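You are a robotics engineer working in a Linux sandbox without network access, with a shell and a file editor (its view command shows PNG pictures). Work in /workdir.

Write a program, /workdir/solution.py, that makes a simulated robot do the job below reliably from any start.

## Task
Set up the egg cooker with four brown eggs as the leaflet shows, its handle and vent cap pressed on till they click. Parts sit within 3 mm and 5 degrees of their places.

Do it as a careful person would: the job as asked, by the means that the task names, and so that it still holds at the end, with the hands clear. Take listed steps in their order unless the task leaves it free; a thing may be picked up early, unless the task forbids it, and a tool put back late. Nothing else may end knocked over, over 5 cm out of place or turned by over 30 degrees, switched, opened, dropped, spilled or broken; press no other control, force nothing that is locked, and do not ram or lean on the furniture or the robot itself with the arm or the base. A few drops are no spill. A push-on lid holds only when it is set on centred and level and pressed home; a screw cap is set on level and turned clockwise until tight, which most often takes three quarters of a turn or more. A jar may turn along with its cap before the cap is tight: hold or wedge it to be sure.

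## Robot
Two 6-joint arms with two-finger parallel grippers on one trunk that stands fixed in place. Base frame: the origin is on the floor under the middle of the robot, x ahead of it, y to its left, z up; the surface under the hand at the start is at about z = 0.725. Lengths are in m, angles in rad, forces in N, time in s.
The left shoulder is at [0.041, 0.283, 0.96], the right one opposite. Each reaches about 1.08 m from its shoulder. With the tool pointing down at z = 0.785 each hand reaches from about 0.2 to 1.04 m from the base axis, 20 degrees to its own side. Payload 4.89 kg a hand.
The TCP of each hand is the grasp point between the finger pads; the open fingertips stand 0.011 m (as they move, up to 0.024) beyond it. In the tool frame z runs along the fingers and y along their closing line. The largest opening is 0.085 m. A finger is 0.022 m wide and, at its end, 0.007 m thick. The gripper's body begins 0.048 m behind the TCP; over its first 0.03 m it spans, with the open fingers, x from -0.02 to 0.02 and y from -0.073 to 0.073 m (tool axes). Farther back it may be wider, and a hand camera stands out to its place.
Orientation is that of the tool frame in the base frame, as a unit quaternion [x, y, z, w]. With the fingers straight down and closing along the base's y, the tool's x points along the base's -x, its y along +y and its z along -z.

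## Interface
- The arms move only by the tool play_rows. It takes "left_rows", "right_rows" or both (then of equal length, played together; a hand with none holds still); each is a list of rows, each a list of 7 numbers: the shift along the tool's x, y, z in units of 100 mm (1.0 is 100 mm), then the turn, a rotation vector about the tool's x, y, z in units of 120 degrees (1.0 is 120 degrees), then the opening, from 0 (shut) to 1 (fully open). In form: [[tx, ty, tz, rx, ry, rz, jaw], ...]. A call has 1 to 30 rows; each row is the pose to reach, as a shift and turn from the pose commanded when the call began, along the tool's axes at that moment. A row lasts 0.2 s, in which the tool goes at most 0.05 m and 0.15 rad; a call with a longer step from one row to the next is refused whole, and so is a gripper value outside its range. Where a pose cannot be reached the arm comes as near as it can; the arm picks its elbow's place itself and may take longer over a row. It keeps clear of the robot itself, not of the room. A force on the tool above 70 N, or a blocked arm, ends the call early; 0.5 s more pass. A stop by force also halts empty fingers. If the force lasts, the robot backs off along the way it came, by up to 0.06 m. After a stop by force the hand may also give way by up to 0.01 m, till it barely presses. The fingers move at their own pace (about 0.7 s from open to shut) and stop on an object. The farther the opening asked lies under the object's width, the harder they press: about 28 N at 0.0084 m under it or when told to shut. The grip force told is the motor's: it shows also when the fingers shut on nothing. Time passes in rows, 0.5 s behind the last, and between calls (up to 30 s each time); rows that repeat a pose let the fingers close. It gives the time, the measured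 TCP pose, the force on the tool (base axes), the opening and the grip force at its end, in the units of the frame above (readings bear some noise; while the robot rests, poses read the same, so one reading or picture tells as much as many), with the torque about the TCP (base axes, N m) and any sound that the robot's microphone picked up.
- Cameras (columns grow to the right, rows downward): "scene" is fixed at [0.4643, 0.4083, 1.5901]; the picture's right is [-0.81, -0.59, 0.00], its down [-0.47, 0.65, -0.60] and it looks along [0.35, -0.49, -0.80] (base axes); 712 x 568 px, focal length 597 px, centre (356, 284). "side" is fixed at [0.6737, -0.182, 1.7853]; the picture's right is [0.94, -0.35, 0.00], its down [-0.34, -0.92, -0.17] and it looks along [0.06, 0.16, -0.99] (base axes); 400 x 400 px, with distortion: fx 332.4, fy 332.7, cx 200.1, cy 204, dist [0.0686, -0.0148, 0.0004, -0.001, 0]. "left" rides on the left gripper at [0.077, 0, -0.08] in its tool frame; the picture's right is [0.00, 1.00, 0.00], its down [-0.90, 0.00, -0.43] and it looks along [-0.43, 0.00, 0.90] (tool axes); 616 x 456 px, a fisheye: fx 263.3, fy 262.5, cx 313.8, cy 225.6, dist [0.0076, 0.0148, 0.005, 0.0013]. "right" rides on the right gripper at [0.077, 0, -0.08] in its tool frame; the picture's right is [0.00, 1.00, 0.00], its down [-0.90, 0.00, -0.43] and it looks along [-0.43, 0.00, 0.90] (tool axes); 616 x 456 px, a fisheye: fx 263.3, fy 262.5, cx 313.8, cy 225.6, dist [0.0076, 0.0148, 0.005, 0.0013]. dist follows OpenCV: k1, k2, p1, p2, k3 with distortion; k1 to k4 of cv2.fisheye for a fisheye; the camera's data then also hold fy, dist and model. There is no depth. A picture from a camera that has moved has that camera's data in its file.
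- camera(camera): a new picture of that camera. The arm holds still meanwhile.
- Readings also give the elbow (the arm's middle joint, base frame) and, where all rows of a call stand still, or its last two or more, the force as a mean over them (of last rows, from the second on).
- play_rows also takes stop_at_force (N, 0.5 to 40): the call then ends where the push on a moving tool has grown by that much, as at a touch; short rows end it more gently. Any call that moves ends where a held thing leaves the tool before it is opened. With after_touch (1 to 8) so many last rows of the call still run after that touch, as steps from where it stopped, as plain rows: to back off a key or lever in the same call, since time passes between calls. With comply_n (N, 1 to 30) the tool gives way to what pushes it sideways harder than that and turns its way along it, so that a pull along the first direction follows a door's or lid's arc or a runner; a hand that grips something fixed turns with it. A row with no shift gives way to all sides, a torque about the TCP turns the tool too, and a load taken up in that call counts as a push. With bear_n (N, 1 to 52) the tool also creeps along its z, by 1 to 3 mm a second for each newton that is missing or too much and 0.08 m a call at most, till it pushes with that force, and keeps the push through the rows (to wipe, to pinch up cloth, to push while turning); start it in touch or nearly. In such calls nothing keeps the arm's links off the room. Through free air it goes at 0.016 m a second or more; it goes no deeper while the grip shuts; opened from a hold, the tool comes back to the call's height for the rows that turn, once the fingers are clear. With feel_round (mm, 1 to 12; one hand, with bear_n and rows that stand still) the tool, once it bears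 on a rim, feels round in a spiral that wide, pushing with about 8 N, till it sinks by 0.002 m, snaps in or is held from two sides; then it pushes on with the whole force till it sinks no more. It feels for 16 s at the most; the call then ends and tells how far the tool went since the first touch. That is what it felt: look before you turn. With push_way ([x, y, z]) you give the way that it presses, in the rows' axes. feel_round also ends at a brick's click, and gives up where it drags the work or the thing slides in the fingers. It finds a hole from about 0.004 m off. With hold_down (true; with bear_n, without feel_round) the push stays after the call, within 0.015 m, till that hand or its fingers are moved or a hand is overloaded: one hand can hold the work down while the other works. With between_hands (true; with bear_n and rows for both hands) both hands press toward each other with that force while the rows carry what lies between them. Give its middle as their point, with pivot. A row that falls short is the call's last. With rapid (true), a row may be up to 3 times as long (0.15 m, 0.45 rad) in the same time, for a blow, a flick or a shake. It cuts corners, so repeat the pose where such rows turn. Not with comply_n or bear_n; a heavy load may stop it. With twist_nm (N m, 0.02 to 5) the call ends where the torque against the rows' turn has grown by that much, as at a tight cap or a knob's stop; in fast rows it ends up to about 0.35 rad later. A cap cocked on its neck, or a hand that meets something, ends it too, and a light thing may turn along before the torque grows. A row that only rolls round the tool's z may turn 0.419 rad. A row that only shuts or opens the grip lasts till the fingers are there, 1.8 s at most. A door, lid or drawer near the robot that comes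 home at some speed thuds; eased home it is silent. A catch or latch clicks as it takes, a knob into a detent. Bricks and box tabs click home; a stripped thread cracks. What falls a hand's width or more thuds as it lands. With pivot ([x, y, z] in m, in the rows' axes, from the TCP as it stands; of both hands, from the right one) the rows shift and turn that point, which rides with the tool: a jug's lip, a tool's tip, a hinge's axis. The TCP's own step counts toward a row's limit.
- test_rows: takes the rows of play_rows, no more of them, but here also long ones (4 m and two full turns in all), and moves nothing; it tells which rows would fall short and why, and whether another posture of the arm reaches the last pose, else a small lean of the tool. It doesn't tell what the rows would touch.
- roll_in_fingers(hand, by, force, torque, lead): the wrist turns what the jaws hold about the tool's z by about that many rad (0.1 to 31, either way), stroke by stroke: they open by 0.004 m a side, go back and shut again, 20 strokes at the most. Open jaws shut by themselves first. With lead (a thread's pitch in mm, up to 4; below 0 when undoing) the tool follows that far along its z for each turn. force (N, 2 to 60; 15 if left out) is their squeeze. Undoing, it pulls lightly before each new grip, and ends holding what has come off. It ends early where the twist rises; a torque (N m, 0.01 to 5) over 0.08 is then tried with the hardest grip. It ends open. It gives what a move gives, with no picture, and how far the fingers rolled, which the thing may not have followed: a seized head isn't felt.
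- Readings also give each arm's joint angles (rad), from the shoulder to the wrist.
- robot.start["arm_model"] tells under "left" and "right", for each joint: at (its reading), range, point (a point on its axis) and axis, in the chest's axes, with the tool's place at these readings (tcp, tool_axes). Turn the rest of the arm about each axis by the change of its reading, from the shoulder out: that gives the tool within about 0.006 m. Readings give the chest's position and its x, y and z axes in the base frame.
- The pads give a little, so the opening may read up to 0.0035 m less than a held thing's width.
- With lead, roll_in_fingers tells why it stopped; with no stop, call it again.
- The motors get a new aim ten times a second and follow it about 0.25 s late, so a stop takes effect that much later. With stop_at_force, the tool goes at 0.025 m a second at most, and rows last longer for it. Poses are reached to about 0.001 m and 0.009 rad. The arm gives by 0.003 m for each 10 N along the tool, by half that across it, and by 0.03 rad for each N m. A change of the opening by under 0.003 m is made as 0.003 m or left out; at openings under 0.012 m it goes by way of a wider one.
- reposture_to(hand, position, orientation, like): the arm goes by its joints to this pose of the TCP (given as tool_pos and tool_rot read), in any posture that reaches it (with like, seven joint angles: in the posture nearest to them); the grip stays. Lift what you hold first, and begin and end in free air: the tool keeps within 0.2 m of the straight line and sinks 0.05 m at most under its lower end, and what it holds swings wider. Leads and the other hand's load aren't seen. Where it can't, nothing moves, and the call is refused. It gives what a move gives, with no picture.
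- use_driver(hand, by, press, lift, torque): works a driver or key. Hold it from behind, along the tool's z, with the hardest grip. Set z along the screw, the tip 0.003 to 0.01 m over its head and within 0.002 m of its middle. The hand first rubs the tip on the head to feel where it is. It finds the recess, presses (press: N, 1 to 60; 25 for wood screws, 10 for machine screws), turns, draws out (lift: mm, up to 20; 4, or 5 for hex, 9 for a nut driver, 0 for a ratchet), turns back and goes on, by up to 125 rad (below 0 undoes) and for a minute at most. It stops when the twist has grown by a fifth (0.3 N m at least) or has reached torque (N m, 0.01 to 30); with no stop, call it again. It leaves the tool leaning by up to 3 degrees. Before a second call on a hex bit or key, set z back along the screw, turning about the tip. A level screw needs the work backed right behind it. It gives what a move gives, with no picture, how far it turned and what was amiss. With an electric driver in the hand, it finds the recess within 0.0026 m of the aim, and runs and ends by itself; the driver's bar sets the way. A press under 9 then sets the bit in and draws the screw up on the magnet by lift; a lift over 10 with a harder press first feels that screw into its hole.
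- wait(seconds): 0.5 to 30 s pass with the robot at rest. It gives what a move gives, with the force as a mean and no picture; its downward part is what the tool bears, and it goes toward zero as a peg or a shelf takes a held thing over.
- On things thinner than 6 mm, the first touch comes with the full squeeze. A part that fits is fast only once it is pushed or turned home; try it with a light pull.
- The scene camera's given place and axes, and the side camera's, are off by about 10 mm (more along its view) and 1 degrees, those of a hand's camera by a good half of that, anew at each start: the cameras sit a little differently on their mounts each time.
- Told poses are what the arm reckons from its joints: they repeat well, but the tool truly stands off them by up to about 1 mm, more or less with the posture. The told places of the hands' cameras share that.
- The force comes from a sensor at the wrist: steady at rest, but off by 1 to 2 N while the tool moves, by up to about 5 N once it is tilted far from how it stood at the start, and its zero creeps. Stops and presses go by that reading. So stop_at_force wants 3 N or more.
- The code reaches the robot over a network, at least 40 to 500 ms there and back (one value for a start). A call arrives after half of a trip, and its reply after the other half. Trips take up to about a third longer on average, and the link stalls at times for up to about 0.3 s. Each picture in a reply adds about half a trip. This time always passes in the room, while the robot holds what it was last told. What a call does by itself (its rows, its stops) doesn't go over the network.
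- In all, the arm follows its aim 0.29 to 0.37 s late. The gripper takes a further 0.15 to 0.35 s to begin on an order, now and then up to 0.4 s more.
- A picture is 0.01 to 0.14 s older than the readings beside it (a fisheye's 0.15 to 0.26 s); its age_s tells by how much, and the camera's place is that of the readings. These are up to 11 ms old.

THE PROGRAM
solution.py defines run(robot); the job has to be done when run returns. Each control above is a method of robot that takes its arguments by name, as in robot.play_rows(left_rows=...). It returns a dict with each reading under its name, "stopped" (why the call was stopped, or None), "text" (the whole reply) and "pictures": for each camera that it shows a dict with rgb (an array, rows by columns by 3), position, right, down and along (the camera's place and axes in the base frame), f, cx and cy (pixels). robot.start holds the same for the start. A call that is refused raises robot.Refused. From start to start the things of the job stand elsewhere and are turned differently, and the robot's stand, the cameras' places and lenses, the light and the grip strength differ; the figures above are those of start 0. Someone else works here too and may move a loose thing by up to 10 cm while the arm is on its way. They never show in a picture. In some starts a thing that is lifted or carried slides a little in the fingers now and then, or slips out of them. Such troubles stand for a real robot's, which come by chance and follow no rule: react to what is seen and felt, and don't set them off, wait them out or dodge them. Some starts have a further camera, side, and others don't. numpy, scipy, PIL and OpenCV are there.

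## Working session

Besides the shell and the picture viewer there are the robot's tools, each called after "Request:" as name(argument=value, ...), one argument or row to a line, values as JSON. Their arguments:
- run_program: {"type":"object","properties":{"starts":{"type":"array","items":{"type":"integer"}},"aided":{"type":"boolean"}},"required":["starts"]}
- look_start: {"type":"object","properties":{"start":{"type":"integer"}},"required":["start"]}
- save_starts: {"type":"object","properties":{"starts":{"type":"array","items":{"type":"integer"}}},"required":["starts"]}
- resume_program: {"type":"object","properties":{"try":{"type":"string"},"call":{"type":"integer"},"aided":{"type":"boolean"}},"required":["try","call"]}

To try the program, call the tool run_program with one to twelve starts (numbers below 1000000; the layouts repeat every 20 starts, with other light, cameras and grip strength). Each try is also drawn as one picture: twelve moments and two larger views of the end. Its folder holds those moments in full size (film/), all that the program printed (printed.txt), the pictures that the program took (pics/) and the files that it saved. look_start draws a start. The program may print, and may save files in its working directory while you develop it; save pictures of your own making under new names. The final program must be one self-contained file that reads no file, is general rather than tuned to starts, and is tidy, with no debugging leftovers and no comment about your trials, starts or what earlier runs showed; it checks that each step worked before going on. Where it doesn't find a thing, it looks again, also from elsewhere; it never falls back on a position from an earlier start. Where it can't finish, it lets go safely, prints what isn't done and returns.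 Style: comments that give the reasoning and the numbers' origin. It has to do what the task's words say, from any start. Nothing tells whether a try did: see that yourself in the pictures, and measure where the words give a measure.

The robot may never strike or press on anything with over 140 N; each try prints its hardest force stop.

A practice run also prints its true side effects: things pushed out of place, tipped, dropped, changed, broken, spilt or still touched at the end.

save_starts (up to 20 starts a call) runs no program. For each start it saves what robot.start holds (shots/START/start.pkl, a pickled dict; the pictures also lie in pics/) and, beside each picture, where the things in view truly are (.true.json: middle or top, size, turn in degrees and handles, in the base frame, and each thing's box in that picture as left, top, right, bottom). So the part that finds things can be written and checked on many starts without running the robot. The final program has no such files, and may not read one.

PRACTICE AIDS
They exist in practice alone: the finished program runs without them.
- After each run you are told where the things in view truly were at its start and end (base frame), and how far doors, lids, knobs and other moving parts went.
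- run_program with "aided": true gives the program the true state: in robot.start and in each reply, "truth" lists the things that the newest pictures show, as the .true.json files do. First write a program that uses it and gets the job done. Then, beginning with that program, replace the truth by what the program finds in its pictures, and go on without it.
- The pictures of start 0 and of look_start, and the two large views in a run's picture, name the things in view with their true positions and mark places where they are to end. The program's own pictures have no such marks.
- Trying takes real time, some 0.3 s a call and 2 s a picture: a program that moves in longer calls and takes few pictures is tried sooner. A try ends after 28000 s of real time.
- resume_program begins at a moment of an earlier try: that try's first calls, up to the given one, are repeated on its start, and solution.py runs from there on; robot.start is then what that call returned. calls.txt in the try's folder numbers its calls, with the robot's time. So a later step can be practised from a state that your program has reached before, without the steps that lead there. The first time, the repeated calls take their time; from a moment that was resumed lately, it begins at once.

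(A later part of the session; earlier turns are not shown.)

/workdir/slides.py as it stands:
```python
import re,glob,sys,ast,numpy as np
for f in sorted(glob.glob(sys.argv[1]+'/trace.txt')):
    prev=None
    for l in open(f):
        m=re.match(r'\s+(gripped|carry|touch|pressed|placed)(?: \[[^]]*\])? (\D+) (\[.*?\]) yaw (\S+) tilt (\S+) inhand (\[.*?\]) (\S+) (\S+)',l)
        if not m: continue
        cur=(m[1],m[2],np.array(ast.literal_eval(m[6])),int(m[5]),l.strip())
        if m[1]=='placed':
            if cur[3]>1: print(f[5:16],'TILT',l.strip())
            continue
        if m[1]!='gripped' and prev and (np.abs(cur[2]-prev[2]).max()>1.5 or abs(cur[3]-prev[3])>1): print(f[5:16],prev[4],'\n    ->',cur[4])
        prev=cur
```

Request:
run_program(
  starts=[4,6,12,14,16,19,20,21,22,23,24,25],
  aided=true,
)

```text
start 4: the program ran to its end; ended at 229 s after 143 calls; force stops 0; side effects: none; picture: runs/009_start4/film.png
truly, at the start (base frame, m): egg cooker base middle [0.808, -0.084, 0.757], turned -98.0 degrees; egg rack middle [0.876, 0.2, 0.745], turned -99.0 degrees; brown egg middle [0.693, 0.277, 0.767], turned -99.0 degrees; brown egg middle [0.767, 0.265, 0.767], turned -99.0 degrees; brown egg middle [0.681, 0.203, 0.767], turned -99.0 degrees; brown egg middle [0.756, 0.191, 0.767], turned -99.0 degrees; dome lid middle [0.808, -0.36, 0.786], turned -96.0 degrees; rack handle middle [0.66, -0.284, 0.769], turned -96.0 degrees; steam vent cap middle [0.649, -0.394, 0.745], turned -96.0 degrees; grey prep board middle [0.749, -0.354, 0.735], turned -96.0 degrees; white prep board middle [0.803, 0.222, 0.741], turned -99.0 degrees; yellow beaker middle [0.885, -0.55, 0.769], turned -90.0 degrees
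truly, at the end (base frame, m): egg cooker base middle [0.757, -0.085, 0.757], turned -99.0 degrees; egg rack middle [0.758, -0.084, 0.787], turned -100.0 degrees; brown egg middle [0.722, -0.11, 0.809], turned -63.0 degrees; brown egg middle [0.784, -0.12, 0.809], turned -154.0 degrees; brown egg middle [0.733, -0.048, 0.809], turned -153.0 degrees; brown egg middle [0.795, -0.058, 0.809], turned -63.0 degrees; dome lid middle [0.757, -0.085, 0.834], turned -96.0 degrees; rack handle middle [0.758, -0.084, 0.823], turned -97.0 degrees; steam vent cap middle [0.757, -0.085, 0.891], turned -96.0 degrees; grey prep board middle [0.749, -0.354, 0.735], turned -96.0 degrees; white prep board middle [0.803, 0.222, 0.741], turned -99.0 degrees; yellow beaker middle [0.885, -0.55, 0.769], turned -90.0 degrees

start 6: the program ran to its end; ended at 225 s after 143 calls; force stops 0; side effects: none; picture: runs/009_start6/film.png
truly, at the start (base frame, m): egg cooker base middle [0.784, -0.067, 0.757], turned -84.0 degrees; egg rack middle [0.874, 0.178, 0.745], turned -104.0 degrees; brown egg middle [0.699, 0.272, 0.767], turned -104.0 degrees; brown egg middle [0.772, 0.253, 0.767], turned -104.0 degrees; brown egg middle [0.68, 0.2, 0.767], turned -104.0 degrees; brown egg middle [0.753, 0.181, 0.767], turned -104.0 degrees; dome lid middle [0.82, -0.33, 0.786], turned -75.0 degrees; rack handle middle [0.655, -0.311, 0.769], turned -75.0 degrees; steam vent cap middle [0.683, -0.418, 0.745], turned -75.0 degrees; grey prep board middle [0.762, -0.345, 0.735], turned -75.0 degrees; white prep board middle [0.803, 0.207, 0.741], turned -104.0 degrees; yellow beaker middle [0.885, -0.55, 0.769], turned -90.0 degrees
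truly, at the end (base frame, m): egg cooker base middle [0.767, -0.066, 0.757], turned -84.0 degrees; egg rack middle [0.767, -0.065, 0.787], turned -85.0 degrees; brown egg middle [0.738, -0.099, 0.809], turned -55.0 degrees; brown egg middle [0.801, -0.094, 0.809], turned -145.0 degrees; brown egg middle [0.733, -0.036, 0.809], turned -144.0 degrees; brown egg middle [0.796, -0.031, 0.809], turned -52.0 degrees; dome lid middle [0.767, -0.065, 0.834], turned -75.0 degrees; rack handle middle [0.767, -0.065, 0.823], turned -76.0 degrees; steam vent cap middle [0.767, -0.065, 0.891], turned -76.0 degrees; grey prep board middle [0.762, -0.345, 0.735], turned -75.0 degrees; white prep board middle [0.803, 0.206, 0.741], turned -104.0 degrees; yellow beaker middle [0.885, -0.55, 0.769], turned -90.0 degrees

start 12: the program ran to its end; ended at 293 s after 144 calls; force stops 0; side effects: none; picture: runs/009_start12/film.png
truly, at the start (base frame, m): egg cooker base middle [0.758, -0.076, 0.757], turned -87.0 degrees; egg rack middle [0.837, 0.187, 0.745], turned -88.0 degrees; brown egg middle [0.642, 0.227, 0.767], turned -88.0 degrees; brown egg middle [0.717, 0.23, 0.767], turned -88.0 degrees; brown egg middle [0.645, 0.152, 0.767], turned -88.0 degrees; brown egg middle [0.72, 0.155, 0.767], turned -88.0 degrees; dome lid middle [0.861, -0.303, 0.786], turned -91.0 degrees; rack handle middle [0.706, -0.241, 0.769], turned -91.0 degrees; steam vent cap middle [0.705, -0.351, 0.745], turned -91.0 degrees; white prep board middle [0.761, 0.194, 0.741], turned -88.0 degrees; grey prep board middle [0.801, -0.302, 0.735], turned -91.0 degrees
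truly, at the end (base frame, m): egg cooker base middle [0.754, -0.078, 0.757], turned -89.0 degrees; egg rack middle [0.755, -0.078, 0.787], turned -89.0 degrees; brown egg middle [0.723, -0.047, 0.809], turned -132.0 degrees; brown egg middle [0.786, -0.046, 0.809], turned -42.0 degrees; brown egg middle [0.724, -0.11, 0.809], turned -41.0 degrees; brown egg middle [0.787, -0.109, 0.809], turned -132.0 degrees; dome lid middle [0.754, -0.078, 0.834], turned -91.0 degrees; rack handle middle [0.755, -0.078, 0.823], turned -91.0 degrees; steam vent cap middle [0.754, -0.078, 0.891], turned -91.0 degrees; white prep board middle [0.761, 0.194, 0.741], turned -88.0 degrees; grey prep board middle [0.801, -0.302, 0.735], turned -91.0 degrees; yellow beaker middle [0.885, -0.55, 0.769], turned -90.0 degrees

start 14: the program ran to its end; ended at 216 s after 144 calls; force stops 0; side effects: none; picture: runs/009_start14/film.png
truly, at the start (base frame, m): egg cooker base middle [0.853, -0.05, 0.757], turned -92.0 degrees; egg rack middle [0.878, 0.212, 0.745], turned -97.0 degrees; brown egg middle [0.693, 0.284, 0.767], turned -97.0 degrees; brown egg middle [0.768, 0.274, 0.767], turned -97.0 degrees; brown egg middle [0.683, 0.21, 0.767], turned -97.0 degrees; brown egg middle [0.758, 0.2, 0.767], turned -97.0 degrees; dome lid middle [0.88, -0.296, 0.786], turned -86.0 degrees; rack handle middle [0.721, -0.247, 0.769], turned -86.0 degrees; steam vent cap middle [0.729, -0.356, 0.745], turned -86.0 degrees; white prep board middle [0.805, 0.232, 0.741], turned -97.0 degrees; grey prep board middle [0.82, -0.3, 0.735], turned -86.0 degrees
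truly, at the end (base frame, m): egg cooker base middle [0.767, -0.082, 0.757], turned -90.0 degrees; egg rack middle [0.768, -0.082, 0.787], turned -91.0 degrees; brown egg middle [0.736, -0.112, 0.809], turned -53.0 degrees; brown egg middle [0.799, -0.114, 0.809], turned -143.0 degrees; brown egg middle [0.737, -0.05, 0.809], turned -144.0 degrees; brown egg middle [0.801, -0.051, 0.809], turned -54.0 degrees; dome lid middle [0.767, -0.083, 0.834], turned -86.0 degrees; rack handle middle [0.768, -0.082, 0.823], turned -86.0 degrees; steam vent cap middle [0.767, -0.083, 0.891], turned -86.0 degrees; white prep board middle [0.805, 0.232, 0.741], turned -97.0 degrees; grey prep board middle [0.82, -0.3, 0.735], turned -86.0 degrees; yellow beaker middle [0.885, -0.55, 0.769], turned -90.0 degrees

start 16: the program ran to its end; ended at 232 s after 133 calls; force stops 0; side effects: none; picture: runs/009_start16/film.png
truly, at the start (base frame, m): egg cooker base middle [0.799, -0.017, 0.757], turned -93.0 degrees; egg rack middle [0.85, 0.206, 0.745], turned -99.0 degrees; brown egg middle [0.667, 0.283, 0.767], turned -99.0 degrees; brown egg middle [0.742, 0.271, 0.767], turned -99.0 degrees; brown egg middle [0.656, 0.208, 0.767], turned -99.0 degrees; brown egg middle [0.73, 0.197, 0.767], turned -99.0 degrees; dome lid middle [0.868, -0.279, 0.786], turned -82.0 degrees; rack handle middle [0.706, -0.24, 0.769], turned -82.0 degrees; steam vent cap middle [0.721, -0.349, 0.745], turned -82.0 degrees; white prep board middle [0.778, 0.227, 0.741], turned -99.0 degrees
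truly, at the end (base frame, m): egg cooker base middle [0.799, -0.017, 0.757], turned -93.0 degrees; egg rack middle [0.8, -0.016, 0.787], turned -93.0 degrees; brown egg middle [0.767, -0.046, 0.809], turned -57.0 degrees; brown egg middle [0.83, -0.049, 0.809], turned -147.0 degrees; brown egg middle [0.771, 0.017, 0.809], turned -147.0 degrees; brown egg middle [0.833, 0.014, 0.809], turned -58.0 degrees; dome lid middle [0.799, -0.017, 0.834], turned -82.0 degrees; rack handle middle [0.8, -0.016, 0.823], turned -82.0 degrees; steam vent cap middle [0.787, -0.358, 0.745], turned -80.0 degrees; grey prep board middle [0.808, -0.287, 0.735], turned -82.0 degrees; yellow beaker middle [0.885, -0.55, 0.769], turned -90.0 degrees; white prep board middle [0.778, 0.227, 0.741], turned -99.0 degrees; green beaker middle [0.98, -0.505, 0.769], turned -90.0 degrees; yellow beaker lid middle [0.875, -0.655, 0.735], turned -90.0 degrees; purple beaker middle [1.075, -0.55, 0.769], turned -90.0 degrees; green beaker lid middle [0.875, -0.75, 0.735], turned -90.0 degrees

start 19: the program ran to its end; ended at 254 s after 144 calls; force stops 0; side effects: none; picture: runs/009_start19/film.png
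truly, at the start (base frame, m): egg cooker base middle [0.819, -0.056, 0.757], turned -77.0 degrees; egg rack middle [0.864, 0.231, 0.745], turned -84.0 degrees; brown egg middle [0.668, 0.259, 0.767], turned -84.0 degrees; brown egg middle [0.743, 0.267, 0.767], turned -84.0 degrees; brown egg middle [0.676, 0.185, 0.767], turned -84.0 degrees; brown egg middle [0.75, 0.192, 0.767], turned -84.0 degrees; dome lid middle [0.83, -0.314, 0.786], turned -87.0 degrees; rack handle middle [0.672, -0.262, 0.769], turned -87.0 degrees; steam vent cap middle [0.678, -0.372, 0.745], turned -87.0 degrees; white prep board middle [0.789, 0.234, 0.741], turned -84.0 degrees; grey prep board middle [0.77, -0.317, 0.735], turned -87.0 degrees
truly, at the end (base frame, m): egg cooker base middle [0.776, -0.06, 0.757], turned -81.0 degrees; egg rack middle [0.777, -0.059, 0.787], turned -81.0 degrees; brown egg middle [0.741, -0.033, 0.809], turned -121.0 degrees; brown egg middle [0.804, -0.023, 0.809], turned -25.0 degrees; brown egg middle [0.751, -0.095, 0.809], turned -30.0 degrees; brown egg middle [0.813, -0.085, 0.809], turned -120.0 degrees; dome lid middle [0.776, -0.06, 0.834], turned -82.0 degrees; rack handle middle [0.777, -0.059, 0.823], turned -86.0 degrees; steam vent cap middle [0.776, -0.06, 0.891], turned -87.0 degrees; white prep board middle [0.789, 0.234, 0.741], turned -84.0 degrees; grey prep board middle [0.77, -0.317, 0.735], turned -87.0 degrees; yellow beaker middle [0.885, -0.55, 0.769], turned -90.0 degrees

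start 20: the program ran to its end; ended at 220 s after 143 calls; force stops 0; side effects: none; picture: runs/009_start20/film.png
truly, at the start (base frame, m): egg cooker base middle [0.789, -0.053, 0.757], turned -69.0 degrees; egg rack middle [0.861, 0.201, 0.745], turned -86.0 degrees; brown egg middle [0.666, 0.234, 0.767], turned -86.0 degrees; brown egg middle [0.741, 0.24, 0.767], turned -86.0 degrees; brown egg middle [0.671, 0.16, 0.767], turned -86.0 degrees; brown egg middle [0.746, 0.165, 0.767], turned -86.0 degrees; dome lid middle [0.874, -0.331, 0.786], turned -98.0 degrees; rack handle middle [0.728, -0.251, 0.769], turned -98.0 degrees; steam vent cap middle [0.714, -0.36, 0.745], turned -98.0 degrees; white prep board middle [0.786, 0.205, 0.741], turned -86.0 degrees; grey prep board middle [0.815, -0.323, 0.735], turned -98.0 degrees
truly, at the end (base frame, m): egg cooker base middle [0.777, -0.053, 0.757], turned -69.0 degrees; egg rack middle [0.779, -0.053, 0.787], turned -69.0 degrees; brown egg middle [0.738, -0.035, 0.809], turned -110.0 degrees; brown egg middle [0.797, -0.012, 0.809], turned -20.0 degrees; brown egg middle [0.761, -0.094, 0.809], turned -20.0 degrees; brown egg middle [0.82, -0.071, 0.809], turned -110.0 degrees; dome lid middle [0.777, -0.054, 0.834], turned -97.0 degrees; rack handle middle [0.779, -0.053, 0.823], turned -97.0 degrees; steam vent cap middle [0.777, -0.054, 0.891], turned -98.0 degrees; white prep board middle [0.786, 0.205, 0.741], turned -86.0 degrees; grey prep board middle [0.815, -0.323, 0.735], turned -98.0 degrees; yellow beaker middle [0.885, -0.55, 0.769], turned -90.0 degrees

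start 21: the program ran to its end; ended at 232 s after 144 calls; force stops 0; side effects: none; picture: runs/009_start21/film.png
truly, at the start (base frame, m): egg cooker base middle [0.818, -0.038, 0.757], turned -86.0 degrees; egg rack middle [0.881, 0.205, 0.745], turned -97.0 degrees; brown egg middle [0.695, 0.275, 0.767], turned -97.0 degrees; brown egg middle [0.77, 0.266, 0.767], turned -97.0 degrees; brown egg middle [0.687, 0.2, 0.767], turned -97.0 degrees; brown egg middle [0.761, 0.191, 0.767], turned -97.0 degrees; dome lid middle [0.826, -0.293, 0.786], turned -96.0 degrees; rack handle middle [0.678, -0.217, 0.769], turned -96.0 degrees; steam vent cap middle [0.667, -0.326, 0.745], turned -96.0 degrees; grey prep board middle [0.766, -0.286, 0.735], turned -96.0 degrees; white prep board middle [0.808, 0.224, 0.741], turned -97.0 degrees
truly, at the end (base frame, m): egg cooker base middle [0.787, -0.035, 0.757], turned -84.0 degrees; egg rack middle [0.788, -0.035, 0.787], turned -84.0 degrees; brown egg middle [0.76, -0.07, 0.809], turned -46.0 degrees; brown egg middle [0.823, -0.063, 0.809], turned -136.0 degrees; brown egg middle [0.754, -0.007, 0.809], turned -136.0 degrees; brown egg middle [0.816, -0.001, 0.809], turned -46.0 degrees; dome lid middle [0.786, -0.035, 0.834], turned -96.0 degrees; rack handle middle [0.788, -0.035, 0.823], turned -97.0 degrees; steam vent cap middle [0.786, -0.035, 0.891], turned -97.0 degrees; grey prep board middle [0.766, -0.286, 0.735], turned -96.0 degrees; white prep board middle [0.808, 0.224, 0.741], turned -97.0 degrees; yellow beaker middle [0.885, -0.55, 0.769], turned -90.0 degrees

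start 22: the program ran to its end; ended at 271 s after 144 calls; force stops 0; side effects: none; picture: runs/009_start22/film.png
truly, at the start (base frame, m): egg cooker base middle [0.851, -0.068, 0.757], turned -111.0 degrees; egg rack middle [0.825, 0.172, 0.745], turned -88.0 degrees; brown egg middle [0.631, 0.212, 0.767], turned -88.0 degrees; brown egg middle [0.706, 0.215, 0.767], turned -88.0 degrees; brown egg middle [0.633, 0.137, 0.767], turned -88.0 degrees; brown egg middle [0.708, 0.14, 0.767], turned -88.0 degrees; dome lid middle [0.823, -0.309, 0.786], turned -91.0 degrees; rack handle middle [0.669, -0.246, 0.769], turned -91.0 degrees; steam vent cap middle [0.667, -0.356, 0.745], turned -91.0 degrees; white prep board middle [0.749, 0.179, 0.741], turned -88.0 degrees; grey prep board middle [0.763, -0.308, 0.735], turned -91.0 degrees
truly, at the end (base frame, m): egg cooker base middle [0.767, -0.072, 0.757], turned -114.0 degrees; egg rack middle [0.768, -0.072, 0.787], turned -114.0 degrees; brown egg middle [0.752, -0.031, 0.809], turned -157.0 degrees; brown egg middle [0.81, -0.056, 0.809], turned -67.0 degrees; brown egg middle [0.727, -0.088, 0.809], turned -67.0 degrees; brown egg middle [0.784, -0.113, 0.809], turned -157.0 degrees; dome lid middle [0.767, -0.073, 0.834], turned -91.0 degrees; rack handle middle [0.768, -0.072, 0.823], turned -91.0 degrees; steam vent cap middle [0.767, -0.073, 0.891], turned -91.0 degrees; white prep board middle [0.749, 0.179, 0.741], turned -88.0 degrees; grey prep board middle [0.763, -0.308, 0.735], turned -91.0 degrees; yellow beaker middle [0.885, -0.55, 0.769], turned -90.0 degrees

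start 23: the program ran to its end; ended at 260 s after 143 calls; force stops 0; side effects: none; picture: runs/009_start23/film.png
truly, at the start (base frame, m): egg cooker base middle [0.821, -0.061, 0.757], turned -79.0 degrees; egg rack middle [0.893, 0.183, 0.745], turned -91.0 degrees; brown egg middle [0.702, 0.235, 0.767], turned -91.0 degrees; brown egg middle [0.777, 0.233, 0.767], turned -91.0 degrees; brown egg middle [0.7, 0.16, 0.767], turned -91.0 degrees; brown egg middle [0.775, 0.158, 0.767], turned -91.0 degrees; dome lid middle [0.889, -0.308, 0.786], turned -89.0 degrees; rack handle middle [0.734, -0.25, 0.769], turned -89.0 degrees; steam vent cap middle [0.735, -0.36, 0.745], turned -89.0 degrees; white prep board middle [0.818, 0.195, 0.741], turned -91.0 degrees; grey prep board middle [0.829, -0.309, 0.735], turned -89.0 degrees; yellow beaker middle [0.885, -0.55, 0.769], turned -90.0 degrees
truly, at the end (base frame, m): egg cooker base middle [0.774, -0.062, 0.757], turned -81.0 degrees; egg rack middle [0.775, -0.063, 0.787], turned -82.0 degrees; brown egg middle [0.749, -0.099, 0.809], turned -38.0 degrees; brown egg middle [0.811, -0.09, 0.809], turned -128.0 degrees; brown egg middle [0.74, -0.036, 0.809], turned -132.0 degrees; brown egg middle [0.802, -0.027, 0.809], turned -38.0 degrees; dome lid middle [0.773, -0.062, 0.834], turned -89.0 degrees; rack handle middle [0.775, -0.063, 0.823], turned -90.0 degrees; steam vent cap middle [0.773, -0.062, 0.891], turned -89.0 degrees; white prep board middle [0.818, 0.195, 0.741], turned -91.0 degrees; grey prep board middle [0.829, -0.309, 0.735], turned -89.0 degrees; yellow beaker middle [0.885, -0.55, 0.769], turned -90.0 degrees

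start 24: the program ran to its end; ended at 205 s after 117 calls; force stops 0; side effects: none; picture: runs/009_start24/film.png
truly, at the start (base frame, m): egg cooker base middle [0.808, -0.084, 0.757], turned -98.0 degrees; egg rack middle [0.876, 0.2, 0.745], turned -99.0 degrees; brown egg middle [0.693, 0.277, 0.767], turned -99.0 degrees; brown egg middle [0.767, 0.265, 0.767], turned -99.0 degrees; brown egg middle [0.681, 0.203, 0.767], turned -99.0 degrees; brown egg middle [0.756, 0.191, 0.767], turned -99.0 degrees; dome lid middle [0.808, -0.36, 0.786], turned -96.0 degrees; rack handle middle [0.66, -0.284, 0.769], turned -96.0 degrees; steam vent cap middle [0.649, -0.394, 0.745], turned -96.0 degrees; grey prep board middle [0.749, -0.354, 0.735], turned -96.0 degrees; yellow beaker middle [0.885, -0.55, 0.769], turned -90.0 degrees; white prep board middle [0.803, 0.222, 0.741], turned -99.0 degrees; green beaker middle [0.98, -0.505, 0.769], turned -90.0 degrees; egg cooker leaflet middle [1.046, -0.161, 0.858], turned -94.0 degrees
truly, at the end (base frame, m): egg cooker base middle [0.756, -0.084, 0.757], turned -99.0 degrees; egg rack middle [0.757, -0.085, 0.787], turned -99.0 degrees; brown egg middle [0.721, -0.111, 0.809], turned -63.0 degrees; brown egg middle [0.783, -0.121, 0.809], turned -153.0 degrees; brown egg middle [0.731, -0.049, 0.809], turned -153.0 degrees; brown egg middle [0.793, -0.059, 0.809], turned -63.0 degrees; dome lid middle [0.753, -0.358, 0.786], turned -97.0 degrees; rack handle middle [0.757, -0.085, 0.823], turned -106.0 degrees; steam vent cap middle [0.649, -0.394, 0.745], turned -96.0 degrees; grey prep board middle [0.749, -0.354, 0.735], turned -96.0 degrees; yellow beaker middle [0.885, -0.55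, 0.769], turned -90.0 degrees; green beaker middle [0.98, -0.505, 0.769], turned -90.0 degrees; white prep board middle [0.803, 0.222, 0.741], turned -99.0 degrees; egg cooker leaflet middle [1.046, -0.161, 0.858], turned -94.0 degrees; yellow beaker lid middle [0.875, -0.655, 0.735], turned -90.0 degrees; purple beaker middle [1.075, -0.55, 0.769], turned -90.0 degrees

start 25: the program ran to its end; ended at 239 s after 129 calls; force stops 0; side effects: none; picture: runs/009_start25/film.png
truly, at the start (base frame, m): egg cooker base middle [0.841, -0.039, 0.757], turned -79.0 degrees; egg rack middle [0.875, 0.198, 0.745], turned -95.0 degrees; brown egg middle [0.688, 0.263, 0.767], turned -95.0 degrees; brown egg middle [0.763, 0.256, 0.767], turned -95.0 degrees; brown egg middle [0.681, 0.189, 0.767], turned -95.0 degrees; brown egg middle [0.756, 0.182, 0.767], turned -95.0 degrees; dome lid middle [0.811, -0.303, 0.786], turned -94.0 degrees; rack handle middle [0.66, -0.232, 0.769], turned -94.0 degrees; steam vent cap middle [0.653, -0.341, 0.745], turned -94.0 degrees; white prep board middle [0.802, 0.215, 0.741], turned -95.0 degrees; grey prep board middle [0.751, -0.298, 0.735], turned -94.0 degrees
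truly, at the end (base frame, m): egg cooker base middle [0.785, -0.042, 0.757], turned -81.0 degrees; egg rack middle [0.786, -0.042, 0.787], turned -82.0 degrees; brown egg middle [0.76, -0.077, 0.809], turned -43.0 degrees; brown egg middle [0.822, -0.069, 0.809], turned -137.0 degrees; brown egg middle [0.751, -0.015, 0.809], turned -136.0 degrees; brown egg middle [0.813, -0.006, 0.809], turned -43.0 degrees; dome lid middle [0.811, -0.303, 0.786], turned -95.0 degrees; rack handle middle [0.786, -0.042, 0.823], turned -95.0 degrees; steam vent cap middle [0.653, -0.341, 0.745], turned -94.0 degrees; grey prep board middle [0.751, -0.298, 0.735], turned -94.0 degrees; yellow beaker middle [0.885, -0.55, 0.769], turned -90.0 degrees; green beaker middle [0.98, -0.505, 0.769], turned -90.0 degrees; white prep board middle [0.802, 0.215, 0.741], turned -95.0 degrees; purple beaker middle [1.075, -0.55, 0.769], turned -90.0 degrees; yellow beaker lid middle [0.875, -0.655, 0.735], turned -90.0 degrees; egg cooker leaflet middle [1.171, -0.082, 0.858], turned -78.0 degrees
```

```bash
cd /workdir; grep -H -A1 "LOST\|MOVED\|MISSED" runs/009*/trace.txt | cut -c6-330; python3 slides.py 'runs/009*'
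```

```text
009_start16/trace.txt:MISSED steam vent cap

009_start24/trace.txt:MISSED dome lid

009_start25/trace.txt:LOST? dome lid stopped in row 18 (right hand): the held thing left the tool; the commanded pose is now the measured one from [ 0.8107 -0.3026  0.8494] at [ 0.8112 -0.3025  0.9808] 4.199999999999989 []
009_start25/trace.txt-    after dome lid [0.811, -0.303, 0.786] yaw -95.0 tilt 0 inhand [-0.0, -0.0, 195.0] 0.0 225.0
009_start12 carry brown egg [0.717, 0.229, 0.892] yaw -88.0 tilt 0 inhand [-0.0, -1.0, 14.0] 0.0417 152.3 
    -> carry brown egg [0.786, -0.046, 0.891] yaw -42.0 tilt 0 inhand [0.0, 1.0, 14.0] 0.0417 155.6
009_start14 pressed rack handle [0.769, -0.082, 0.824] yaw -86.0 tilt 1 inhand [0.0, -0.0, 40.0] 0.0187 69.1 
    -> pressed rack handle [0.768, -0.082, 0.823] yaw -86.0 tilt 1 inhand [1.0, 0.0, 38.0] 0.0187 70.8
009_start14 touch steam vent cap [0.768, -0.083, 0.892] yaw -86.0 tilt 2 inhand [1.0, 0.0, 22.0] 0.0319 208.7 
    -> pressed steam vent cap [0.768, -0.083, 0.891] yaw -86.0 tilt 0 inhand [1.0, -0.0, 21.0] 0.0319 210.4
009_start19 carry brown egg [0.743, 0.267, 0.891] yaw -80.0 tilt 0 inhand [0.0, -0.0, 16.0] 0.0412 131.8 
    -> carry brown egg [0.803, -0.023, 0.888] yaw -25.0 tilt 0 inhand [-0.0, 0.0, 18.0] 0.0412 134.9
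009_start21 touch steam vent cap [0.786, -0.036, 0.893] yaw -97.0 tilt 2 inhand [1.0, -1.0, 21.0] 0.032 224.0 
    -> pressed steam vent cap [0.786, -0.035, 0.891] yaw -97.0 tilt 0 inhand [1.0, 0.0, 21.0] 0.0316 225.8
009_start25 gripped dome lid [0.811, -0.303, 0.786] yaw -94.0 tilt 0 inhand [-0.0, -0.0, 63.0] 0.0249 217.9 
    -> carry dome lid [0.811, -0.303, 0.786] yaw -95.0 tilt 0 inhand [-0.0, -0.0, 195.0] 0.0 222.1
009_start4/ carry brown egg [0.693, 0.277, 0.892] yaw -99.0 tilt 0 inhand [1.0, 0.0, 15.0] 0.0413 140.8 
    -> carry brown egg [0.723, -0.111, 0.89] yaw -63.0 tilt 0 inhand [-1.0, -1.0, 16.0] 0.0413 144.3
009_start6/ carry brown egg [0.753, 0.181, 0.892] yaw -104.0 tilt 0 inhand [-0.0, -1.0, 14.0] 0.0412 114.7 
    -> carry brown egg [0.795, -0.032, 0.892] yaw -54.0 tilt 0 inhand [0.0, 1.0, 15.0] 0.0412 117.3
009_start6/ carry brown egg [0.796, -0.031, 0.822] yaw -54.0 tilt 0 inhand [-0.0, 0.0, 15.0] 0.0412 119.2 
    -> touch brown egg [0.796, -0.031, 0.809] yaw -52.0 tilt 0 inhand [-0.0, 0.0, 18.0] 0.0408 121.5
```

```bash
cd /workdir && ls && cat lib0.py && cat ex5.py
```

```text
cal1.py
cal2.py
ex1.py
ex2.py
ex3.py
ex4.py
ex5.py
exhead.py
lib0.py
mont.py
pics
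pp.sh
rect.py
runs
rz.py
shots
slides.py
solution.py
start0
v
import numpy as np, cv2, pickle, json
from scipy.spatial.transform import Rotation as Rot

def down(yaw=0.0, pitch=0.0):
    """tool pointing down, turned by yaw about z; pitch>0 points it forward"""
    return Rot.from_euler('z', yaw).as_matrix() @ Rot.from_euler('y', -pitch).as_matrix() @ np.diag([-1.0, 1, -1])

class Arm:
    def __init__(s, robot, side):
        s.r, s.side = robot, side
        s.jaw = 1.0
        s.take(robot.start)
    def take(s, rep):
        s.rep = rep
        s.p = np.array(rep[s.side + '_tool_pos'], float)
        s.R = Rot.from_quat(rep[s.side + '_tool_rot']).as_matrix()
        s.f = np.array(rep[s.side + '_ft_force'], float)
        s.t = np.array(rep[s.side + '_torque'], float)
        s.gap = rep[s.side + '_finger_gap']
        return rep
    def move(s, p=None, R=None, jaw=None, step=0.04, hold=0, **kw):
        p = s.p if p is None else np.array(p, float)
        R = s.R if R is None else R
        if jaw is not None: s.jaw = jaw
        while True:
            d = s.R.T @ (p - s.p)
            w = Rot.from_matrix(s.R.T @ R).as_rotvec()
            n = int(max(1, np.ceil(np.linalg.norm(d) / step), np.ceil(np.linalg.norm(w) / 0.14)))
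            m = min(n, 30 - hold)
            rows = [[*(d * k / n * 10), *(w * k / n / (2 * np.pi / 3)), s.jaw] for k in range(1, m + 1)]
            rows += [rows[-1]] * hold
            rep = s.take(s.r.play_rows(**{s.side + '_rows': [[float(x) for x in r] for r in rows]}, **kw))
            if m == n or rep['stopped']: return rep
    def look(s):
        rep = s.r.camera(camera=s.side)
        return rep['pictures'][s.side]
def truth(rep):
    T = {}
    for t in rep['truth']['things'] if isinstance(rep['truth'], dict) else rep['truth']:
        T.setdefault(t['name'], []).append(t)
    return T
import sys
OUT=open('trace.txt','w')
class Lost(Exception): pass
def P(*a): print(*a,file=OUT); OUT.flush()
def say(a, tag):
    r=a.rep
    extra=[l[:150] for l in r['text'].split('\n') if not l.startswith(('left_','right_','chest','time','left joints','right joints','stopped in row'))]
    P(tag, r['time'], np.round(a.p*1e3,1).tolist(), 'F',a.f.tolist(), a.gap, r[a.side+'_finger_force'], 'STOP' if r['stopped'] else '', extra or '')
LOG=[]
def snap(a,tag=''):
    rep=a.r.camera(camera=a.side)
    LOG.append(dict(tag=tag, side=a.side, pic=rep['pictures'][a.side], p=a.p, R=a.R, truth=rep.get('truth'), gap=a.gap))
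    return rep
def run(robot):
  try:
    L, Rr = Arm(robot, 'left'), Arm(robot, 'right')
    T = truth(robot.start)
    def get(a, name, near=None, pic=False):
        T.update(truth(snap(a,name) if pic else a.rep))
        return min(T[name], key=lambda t: np.linalg.norm(np.array(t['centre'])-(a.p if near is None else near)))
    def pos(a, name, near=None, pic=False): return np.array(get(a,name,near,pic)['centre'])
    def show(a,name,tag,pic=False):
        t=get(a,name,None,pic); P('   ',tag,name,t['centre'],'yaw',t['yaw'],'tilt',t['tilt'],'inhand',np.round(a.R.T@(np.array(t['centre'])-a.p)*1e3).tolist(), a.gap, a.rep['time'])
    def carry(a,name,*args,**kw):
        a.move(*args,hold=1,**kw); show(a,name,'carry')
        if a.rep['stopped'] or a.gap<g0[0]-0.003:
            P('LOST?',name,a.rep['stopped'],'from',g0[1],'at',a.p,a.rep['time']-g0[2],[l for l in a.rep['text'].split('\n') if 'heard' in l]); a.take(robot.wait(seconds=2)); show(a,name,'after',True)
            a.move([a.p[0],a.p[1],max(a.p[2],0.9)],jaw=1,hold=2); q=pos(a,name,None,True)
            if q[2]>0.7:
                for dy,z in ((0,0.1),(0.9,0.08),(-0.9,0.08)): a.move([q[0],q[1],max(0.87,q[2]+z)],down(dy),hold=2); show(a,name,'lies',True)
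            raise Lost
    g0=[0,0,0]
    def grip(a,name,w):
        snap(a,'pre '+name); a.move(jaw=w/85); g0[:]=a.gap,a.p,a.rep['time']; say(a,'grip'); show(a,name,'gripped')
        if a.gap<0.01 or (name=='brown egg' and a.gap<0.039): P('MISSED',name); raise Lost
    def approach(a,name,z,R,jaw,near=None):
        p=pos(a,name,near); a.move([p[0],p[1],z],R,jaw=jaw/85,hold=2); q=pos(a,name,p,True)
        if np.linalg.norm(p-q)>0.004: P('MOVED',name,p,q); a.move([q[0],q[1],z],R)
        return q
    def press(a,name):
        for f in (14,22,28):
            a.move(hold=4,bear_n=f); say(a,f'press {f}'); show(a,name,'pressed')
            if 'snap' in a.rep['text']: break
    Rr.move([0.6,-0.35,1.0]); snap(Rr,'over'); T.update(truth(Rr.rep))
    a=L
    b=approach(a,'egg cooker base',0.87,down(),0)
    xm=0.06+np.sqrt(0.855**2-(0.42-b[1])**2)
    if b[0]>xm:
        a.move([b[0]-0.03,b[1],0.84],down()); b=pos(a,'egg cooker base'); a.move([b[0]-0.03,b[1],0.797]); a.move([xm-0.059,b[1],0.797],step=0.008); a.move(a.p+[0.02,0,0.01]); a.move(a.p+[0,0,0.06])
    b=pos(a,'egg cooker base'); a.move([b[0]-0.13,b[1],0.84],hold=2); show(a,'egg cooker base','base',True); a.move(a.p+[0,0,0.03])
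    yaw=np.radians(get(a,'egg rack')['yaw']+90)
    r=approach(a,'egg rack',0.85,down(yaw),26)
    yaw=np.radians(get(a,'egg rack')['yaw']+90)
    for dy,z in ((0.9,0.84),(-0.9,0.82)): a.move([r[0],r[1],z],down(yaw+dy),hold=2); r=pos(a,'egg rack',None,True)
    yaw=np.radians(get(a,'egg rack')['yaw']+90)
    a.move([r[0],r[1],0.795],down(yaw)); a.move([r[0],r[1],0.764],step=0.005,stop_at_force=5); grip(a,'egg rack',0)
    carry(a,'egg rack',a.p+[0,0,0.075],step=0.008)
    yb=np.radians(get(a,'egg cooker base')['yaw']+90); b=pos(a,'egg cooker base')
    carry(a,'egg rack',[b[0],b[1],a.p[2]],down(yb),step=0.03); b=pos(a,'egg cooker base',None,True); r=pos(a,'egg rack')
    carry(a,'egg rack',a.p+[b[0]-r[0],b[1]-r[1],0.803-r[2]])
    snap(a,'over'); a.move(a.p+[0,0,-0.022],step=0.002,stop_at_force=4); say(a,'touch'); show(a,'egg rack','touch')
    a.move(jaw=26/85); a.move(a.p+[0,0,0.06]); show(a,'egg rack','placed'); show(a,'egg cooker base','base')
    a.move([0.65,0.25,0.93],down())
    a=Rr
    r=pos(a,'egg rack',None,True)
    for dy,z in ((0.9,0.89),(-0.9,0.87),(0,0.85)): a.move([r[0],r[1],z],down(dy),hold=2); r=pos(a,'egg rack',None,True)
    h=approach(a,'rack handle',0.86,down(),40)
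    a.move([h[0],h[1],0.809],step=0.02); grip(a,'rack handle',0)
    carry(a,'rack handle',a.p+[0,0,0.080],step=0.008)
    r=pos(a,'egg rack'); carry(a,'rack handle',[r[0],r[1],0.889],step=0.03); r=pos(a,'egg rack',None,True); h=pos(a,'rack handle')
    carry(a,'rack handle',a.p+[r[0]-h[0],r[1]-h[1],0.837-h[2]])
    snap(a,'over'); a.move(a.p+[0,0,-0.02],step=0.002,stop_at_force=3); say(a,'touch'); show(a,'rack handle','touch')
    press(a,'rack handle')
    a.move(jaw=40/85); a.move(a.p+[0,0,0.04],hold=1); show(a,'rack handle','placed',True); show(a,'egg rack','rack')
    a.move([0.65,-0.3,0.95],down())
    a=L
    r=pos(a,'egg rack',None,True); yr=np.radians(get(a,'egg rack')['yaw']+90)
    eggs=sorted([np.array(t['centre']) for t in T['brown egg']],key=lambda p:-p[0])
    for e,k in zip(eggs,(-45,45,-135,135)):
        e=approach(a,'brown egg',0.91,down(),58,e)
        a.move([e[0],e[1],0.83]); a.move([e[0],e[1],0.782],step=0.005,stop_at_force=4); grip(a,'brown egg',37)
        carry(a,'brown egg',a.p+[0,0,0.125],step=0.008)
        b=yr+np.radians(k); c=r[:2]+0.0445*np.array([np.cos(b),np.sin(b)])
        y=(b+np.pi/2)%np.pi-np.pi/2
        carry(a,'brown egg',[c[0],c[1],a.p[2]],down(y),step=0.03); e=pos(a,'brown egg',None,True); r=pos(a,'egg rack'); yr=np.radians(get(a,'egg rack')['yaw']+90); b=yr+np.radians(k); c=r[:2]+0.0445*np.array([np.cos(b),np.sin(b)])
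        carry(a,'brown egg',a.p+[c[0]-e[0],c[1]-e[1],0.822-e[2]],step=0.02)
        snap(a,'over'); a.move(a.p+[0,0,-0.022],step=0.002,stop_at_force=3); say(a,'touch'); show(a,'brown egg','touch')
        a.move(jaw=50/85); a.move(a.p+[0,0,0.085]); show(a,'brown egg',f'placed {np.round(c,4)}')
    a.move([0.6,0.3,0.95],down())
    a=Rr
    l=approach(a,'dome lid',0.91,down(),50)
    a.move([l[0],l[1],0.849],step=0.01,stop_at_force=4); grip(a,'dome lid',0)
    carry(a,'dome lid',a.p+[0,0,0.132],step=0.008)
    b=pos(a,'egg cooker base'); carry(a,'dome lid',[b[0],b[1],a.p[2]],step=0.03); b=pos(a,'egg cooker base',None,True); l=pos(a,'dome lid')
    carry(a,'dome lid',a.p+[b[0]-l[0],b[1]-l[1],0.848-l[2]],step=0.02)
    snap(a,'over'); a.move(a.p+[0,0,-0.022],step=0.002,stop_at_force=4); say(a,'touch'); show(a,'dome lid','touch')
    a.move(jaw=50/85); a.move(a.p+[0,0,0.04],hold=1); show(a,'dome lid','placed',True)
    c=approach(a,'steam vent cap',0.93,down(),50)
    a.move([c[0],c[1],0.79]); a.move([c[0],c[1],0.7665],step=0.005,stop_at_force=4); grip(a,'steam vent cap',0)
    carry(a,'steam vent cap',a.p+[0,0,0.165],step=0.008)
    l=pos(a,'dome lid'); carry(a,'steam vent cap',[l[0],l[1],a.p[2]],step=0.03); l=pos(a,'dome lid',None,True); c=pos(a,'steam vent cap')
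    carry(a,'steam vent cap',a.p+[l[0]-c[0],l[1]-c[1],0.901-c[2]])
    snap(a,'over'); a.move(a.p+[0,0,-0.02],step=0.002,stop_at_force=3); say(a,'touch'); show(a,'steam vent cap','touch')
    press(a,'steam vent cap')
    a.move(jaw=50/85); a.move(a.p+[0,0,0.04],hold=1); show(a,'steam vent cap','placed',True)
    a.move([0.65,-0.3,1.0],down())
  except Lost: pass
  finally: pickle.dump(LOG,open('log.pkl','wb'))
```

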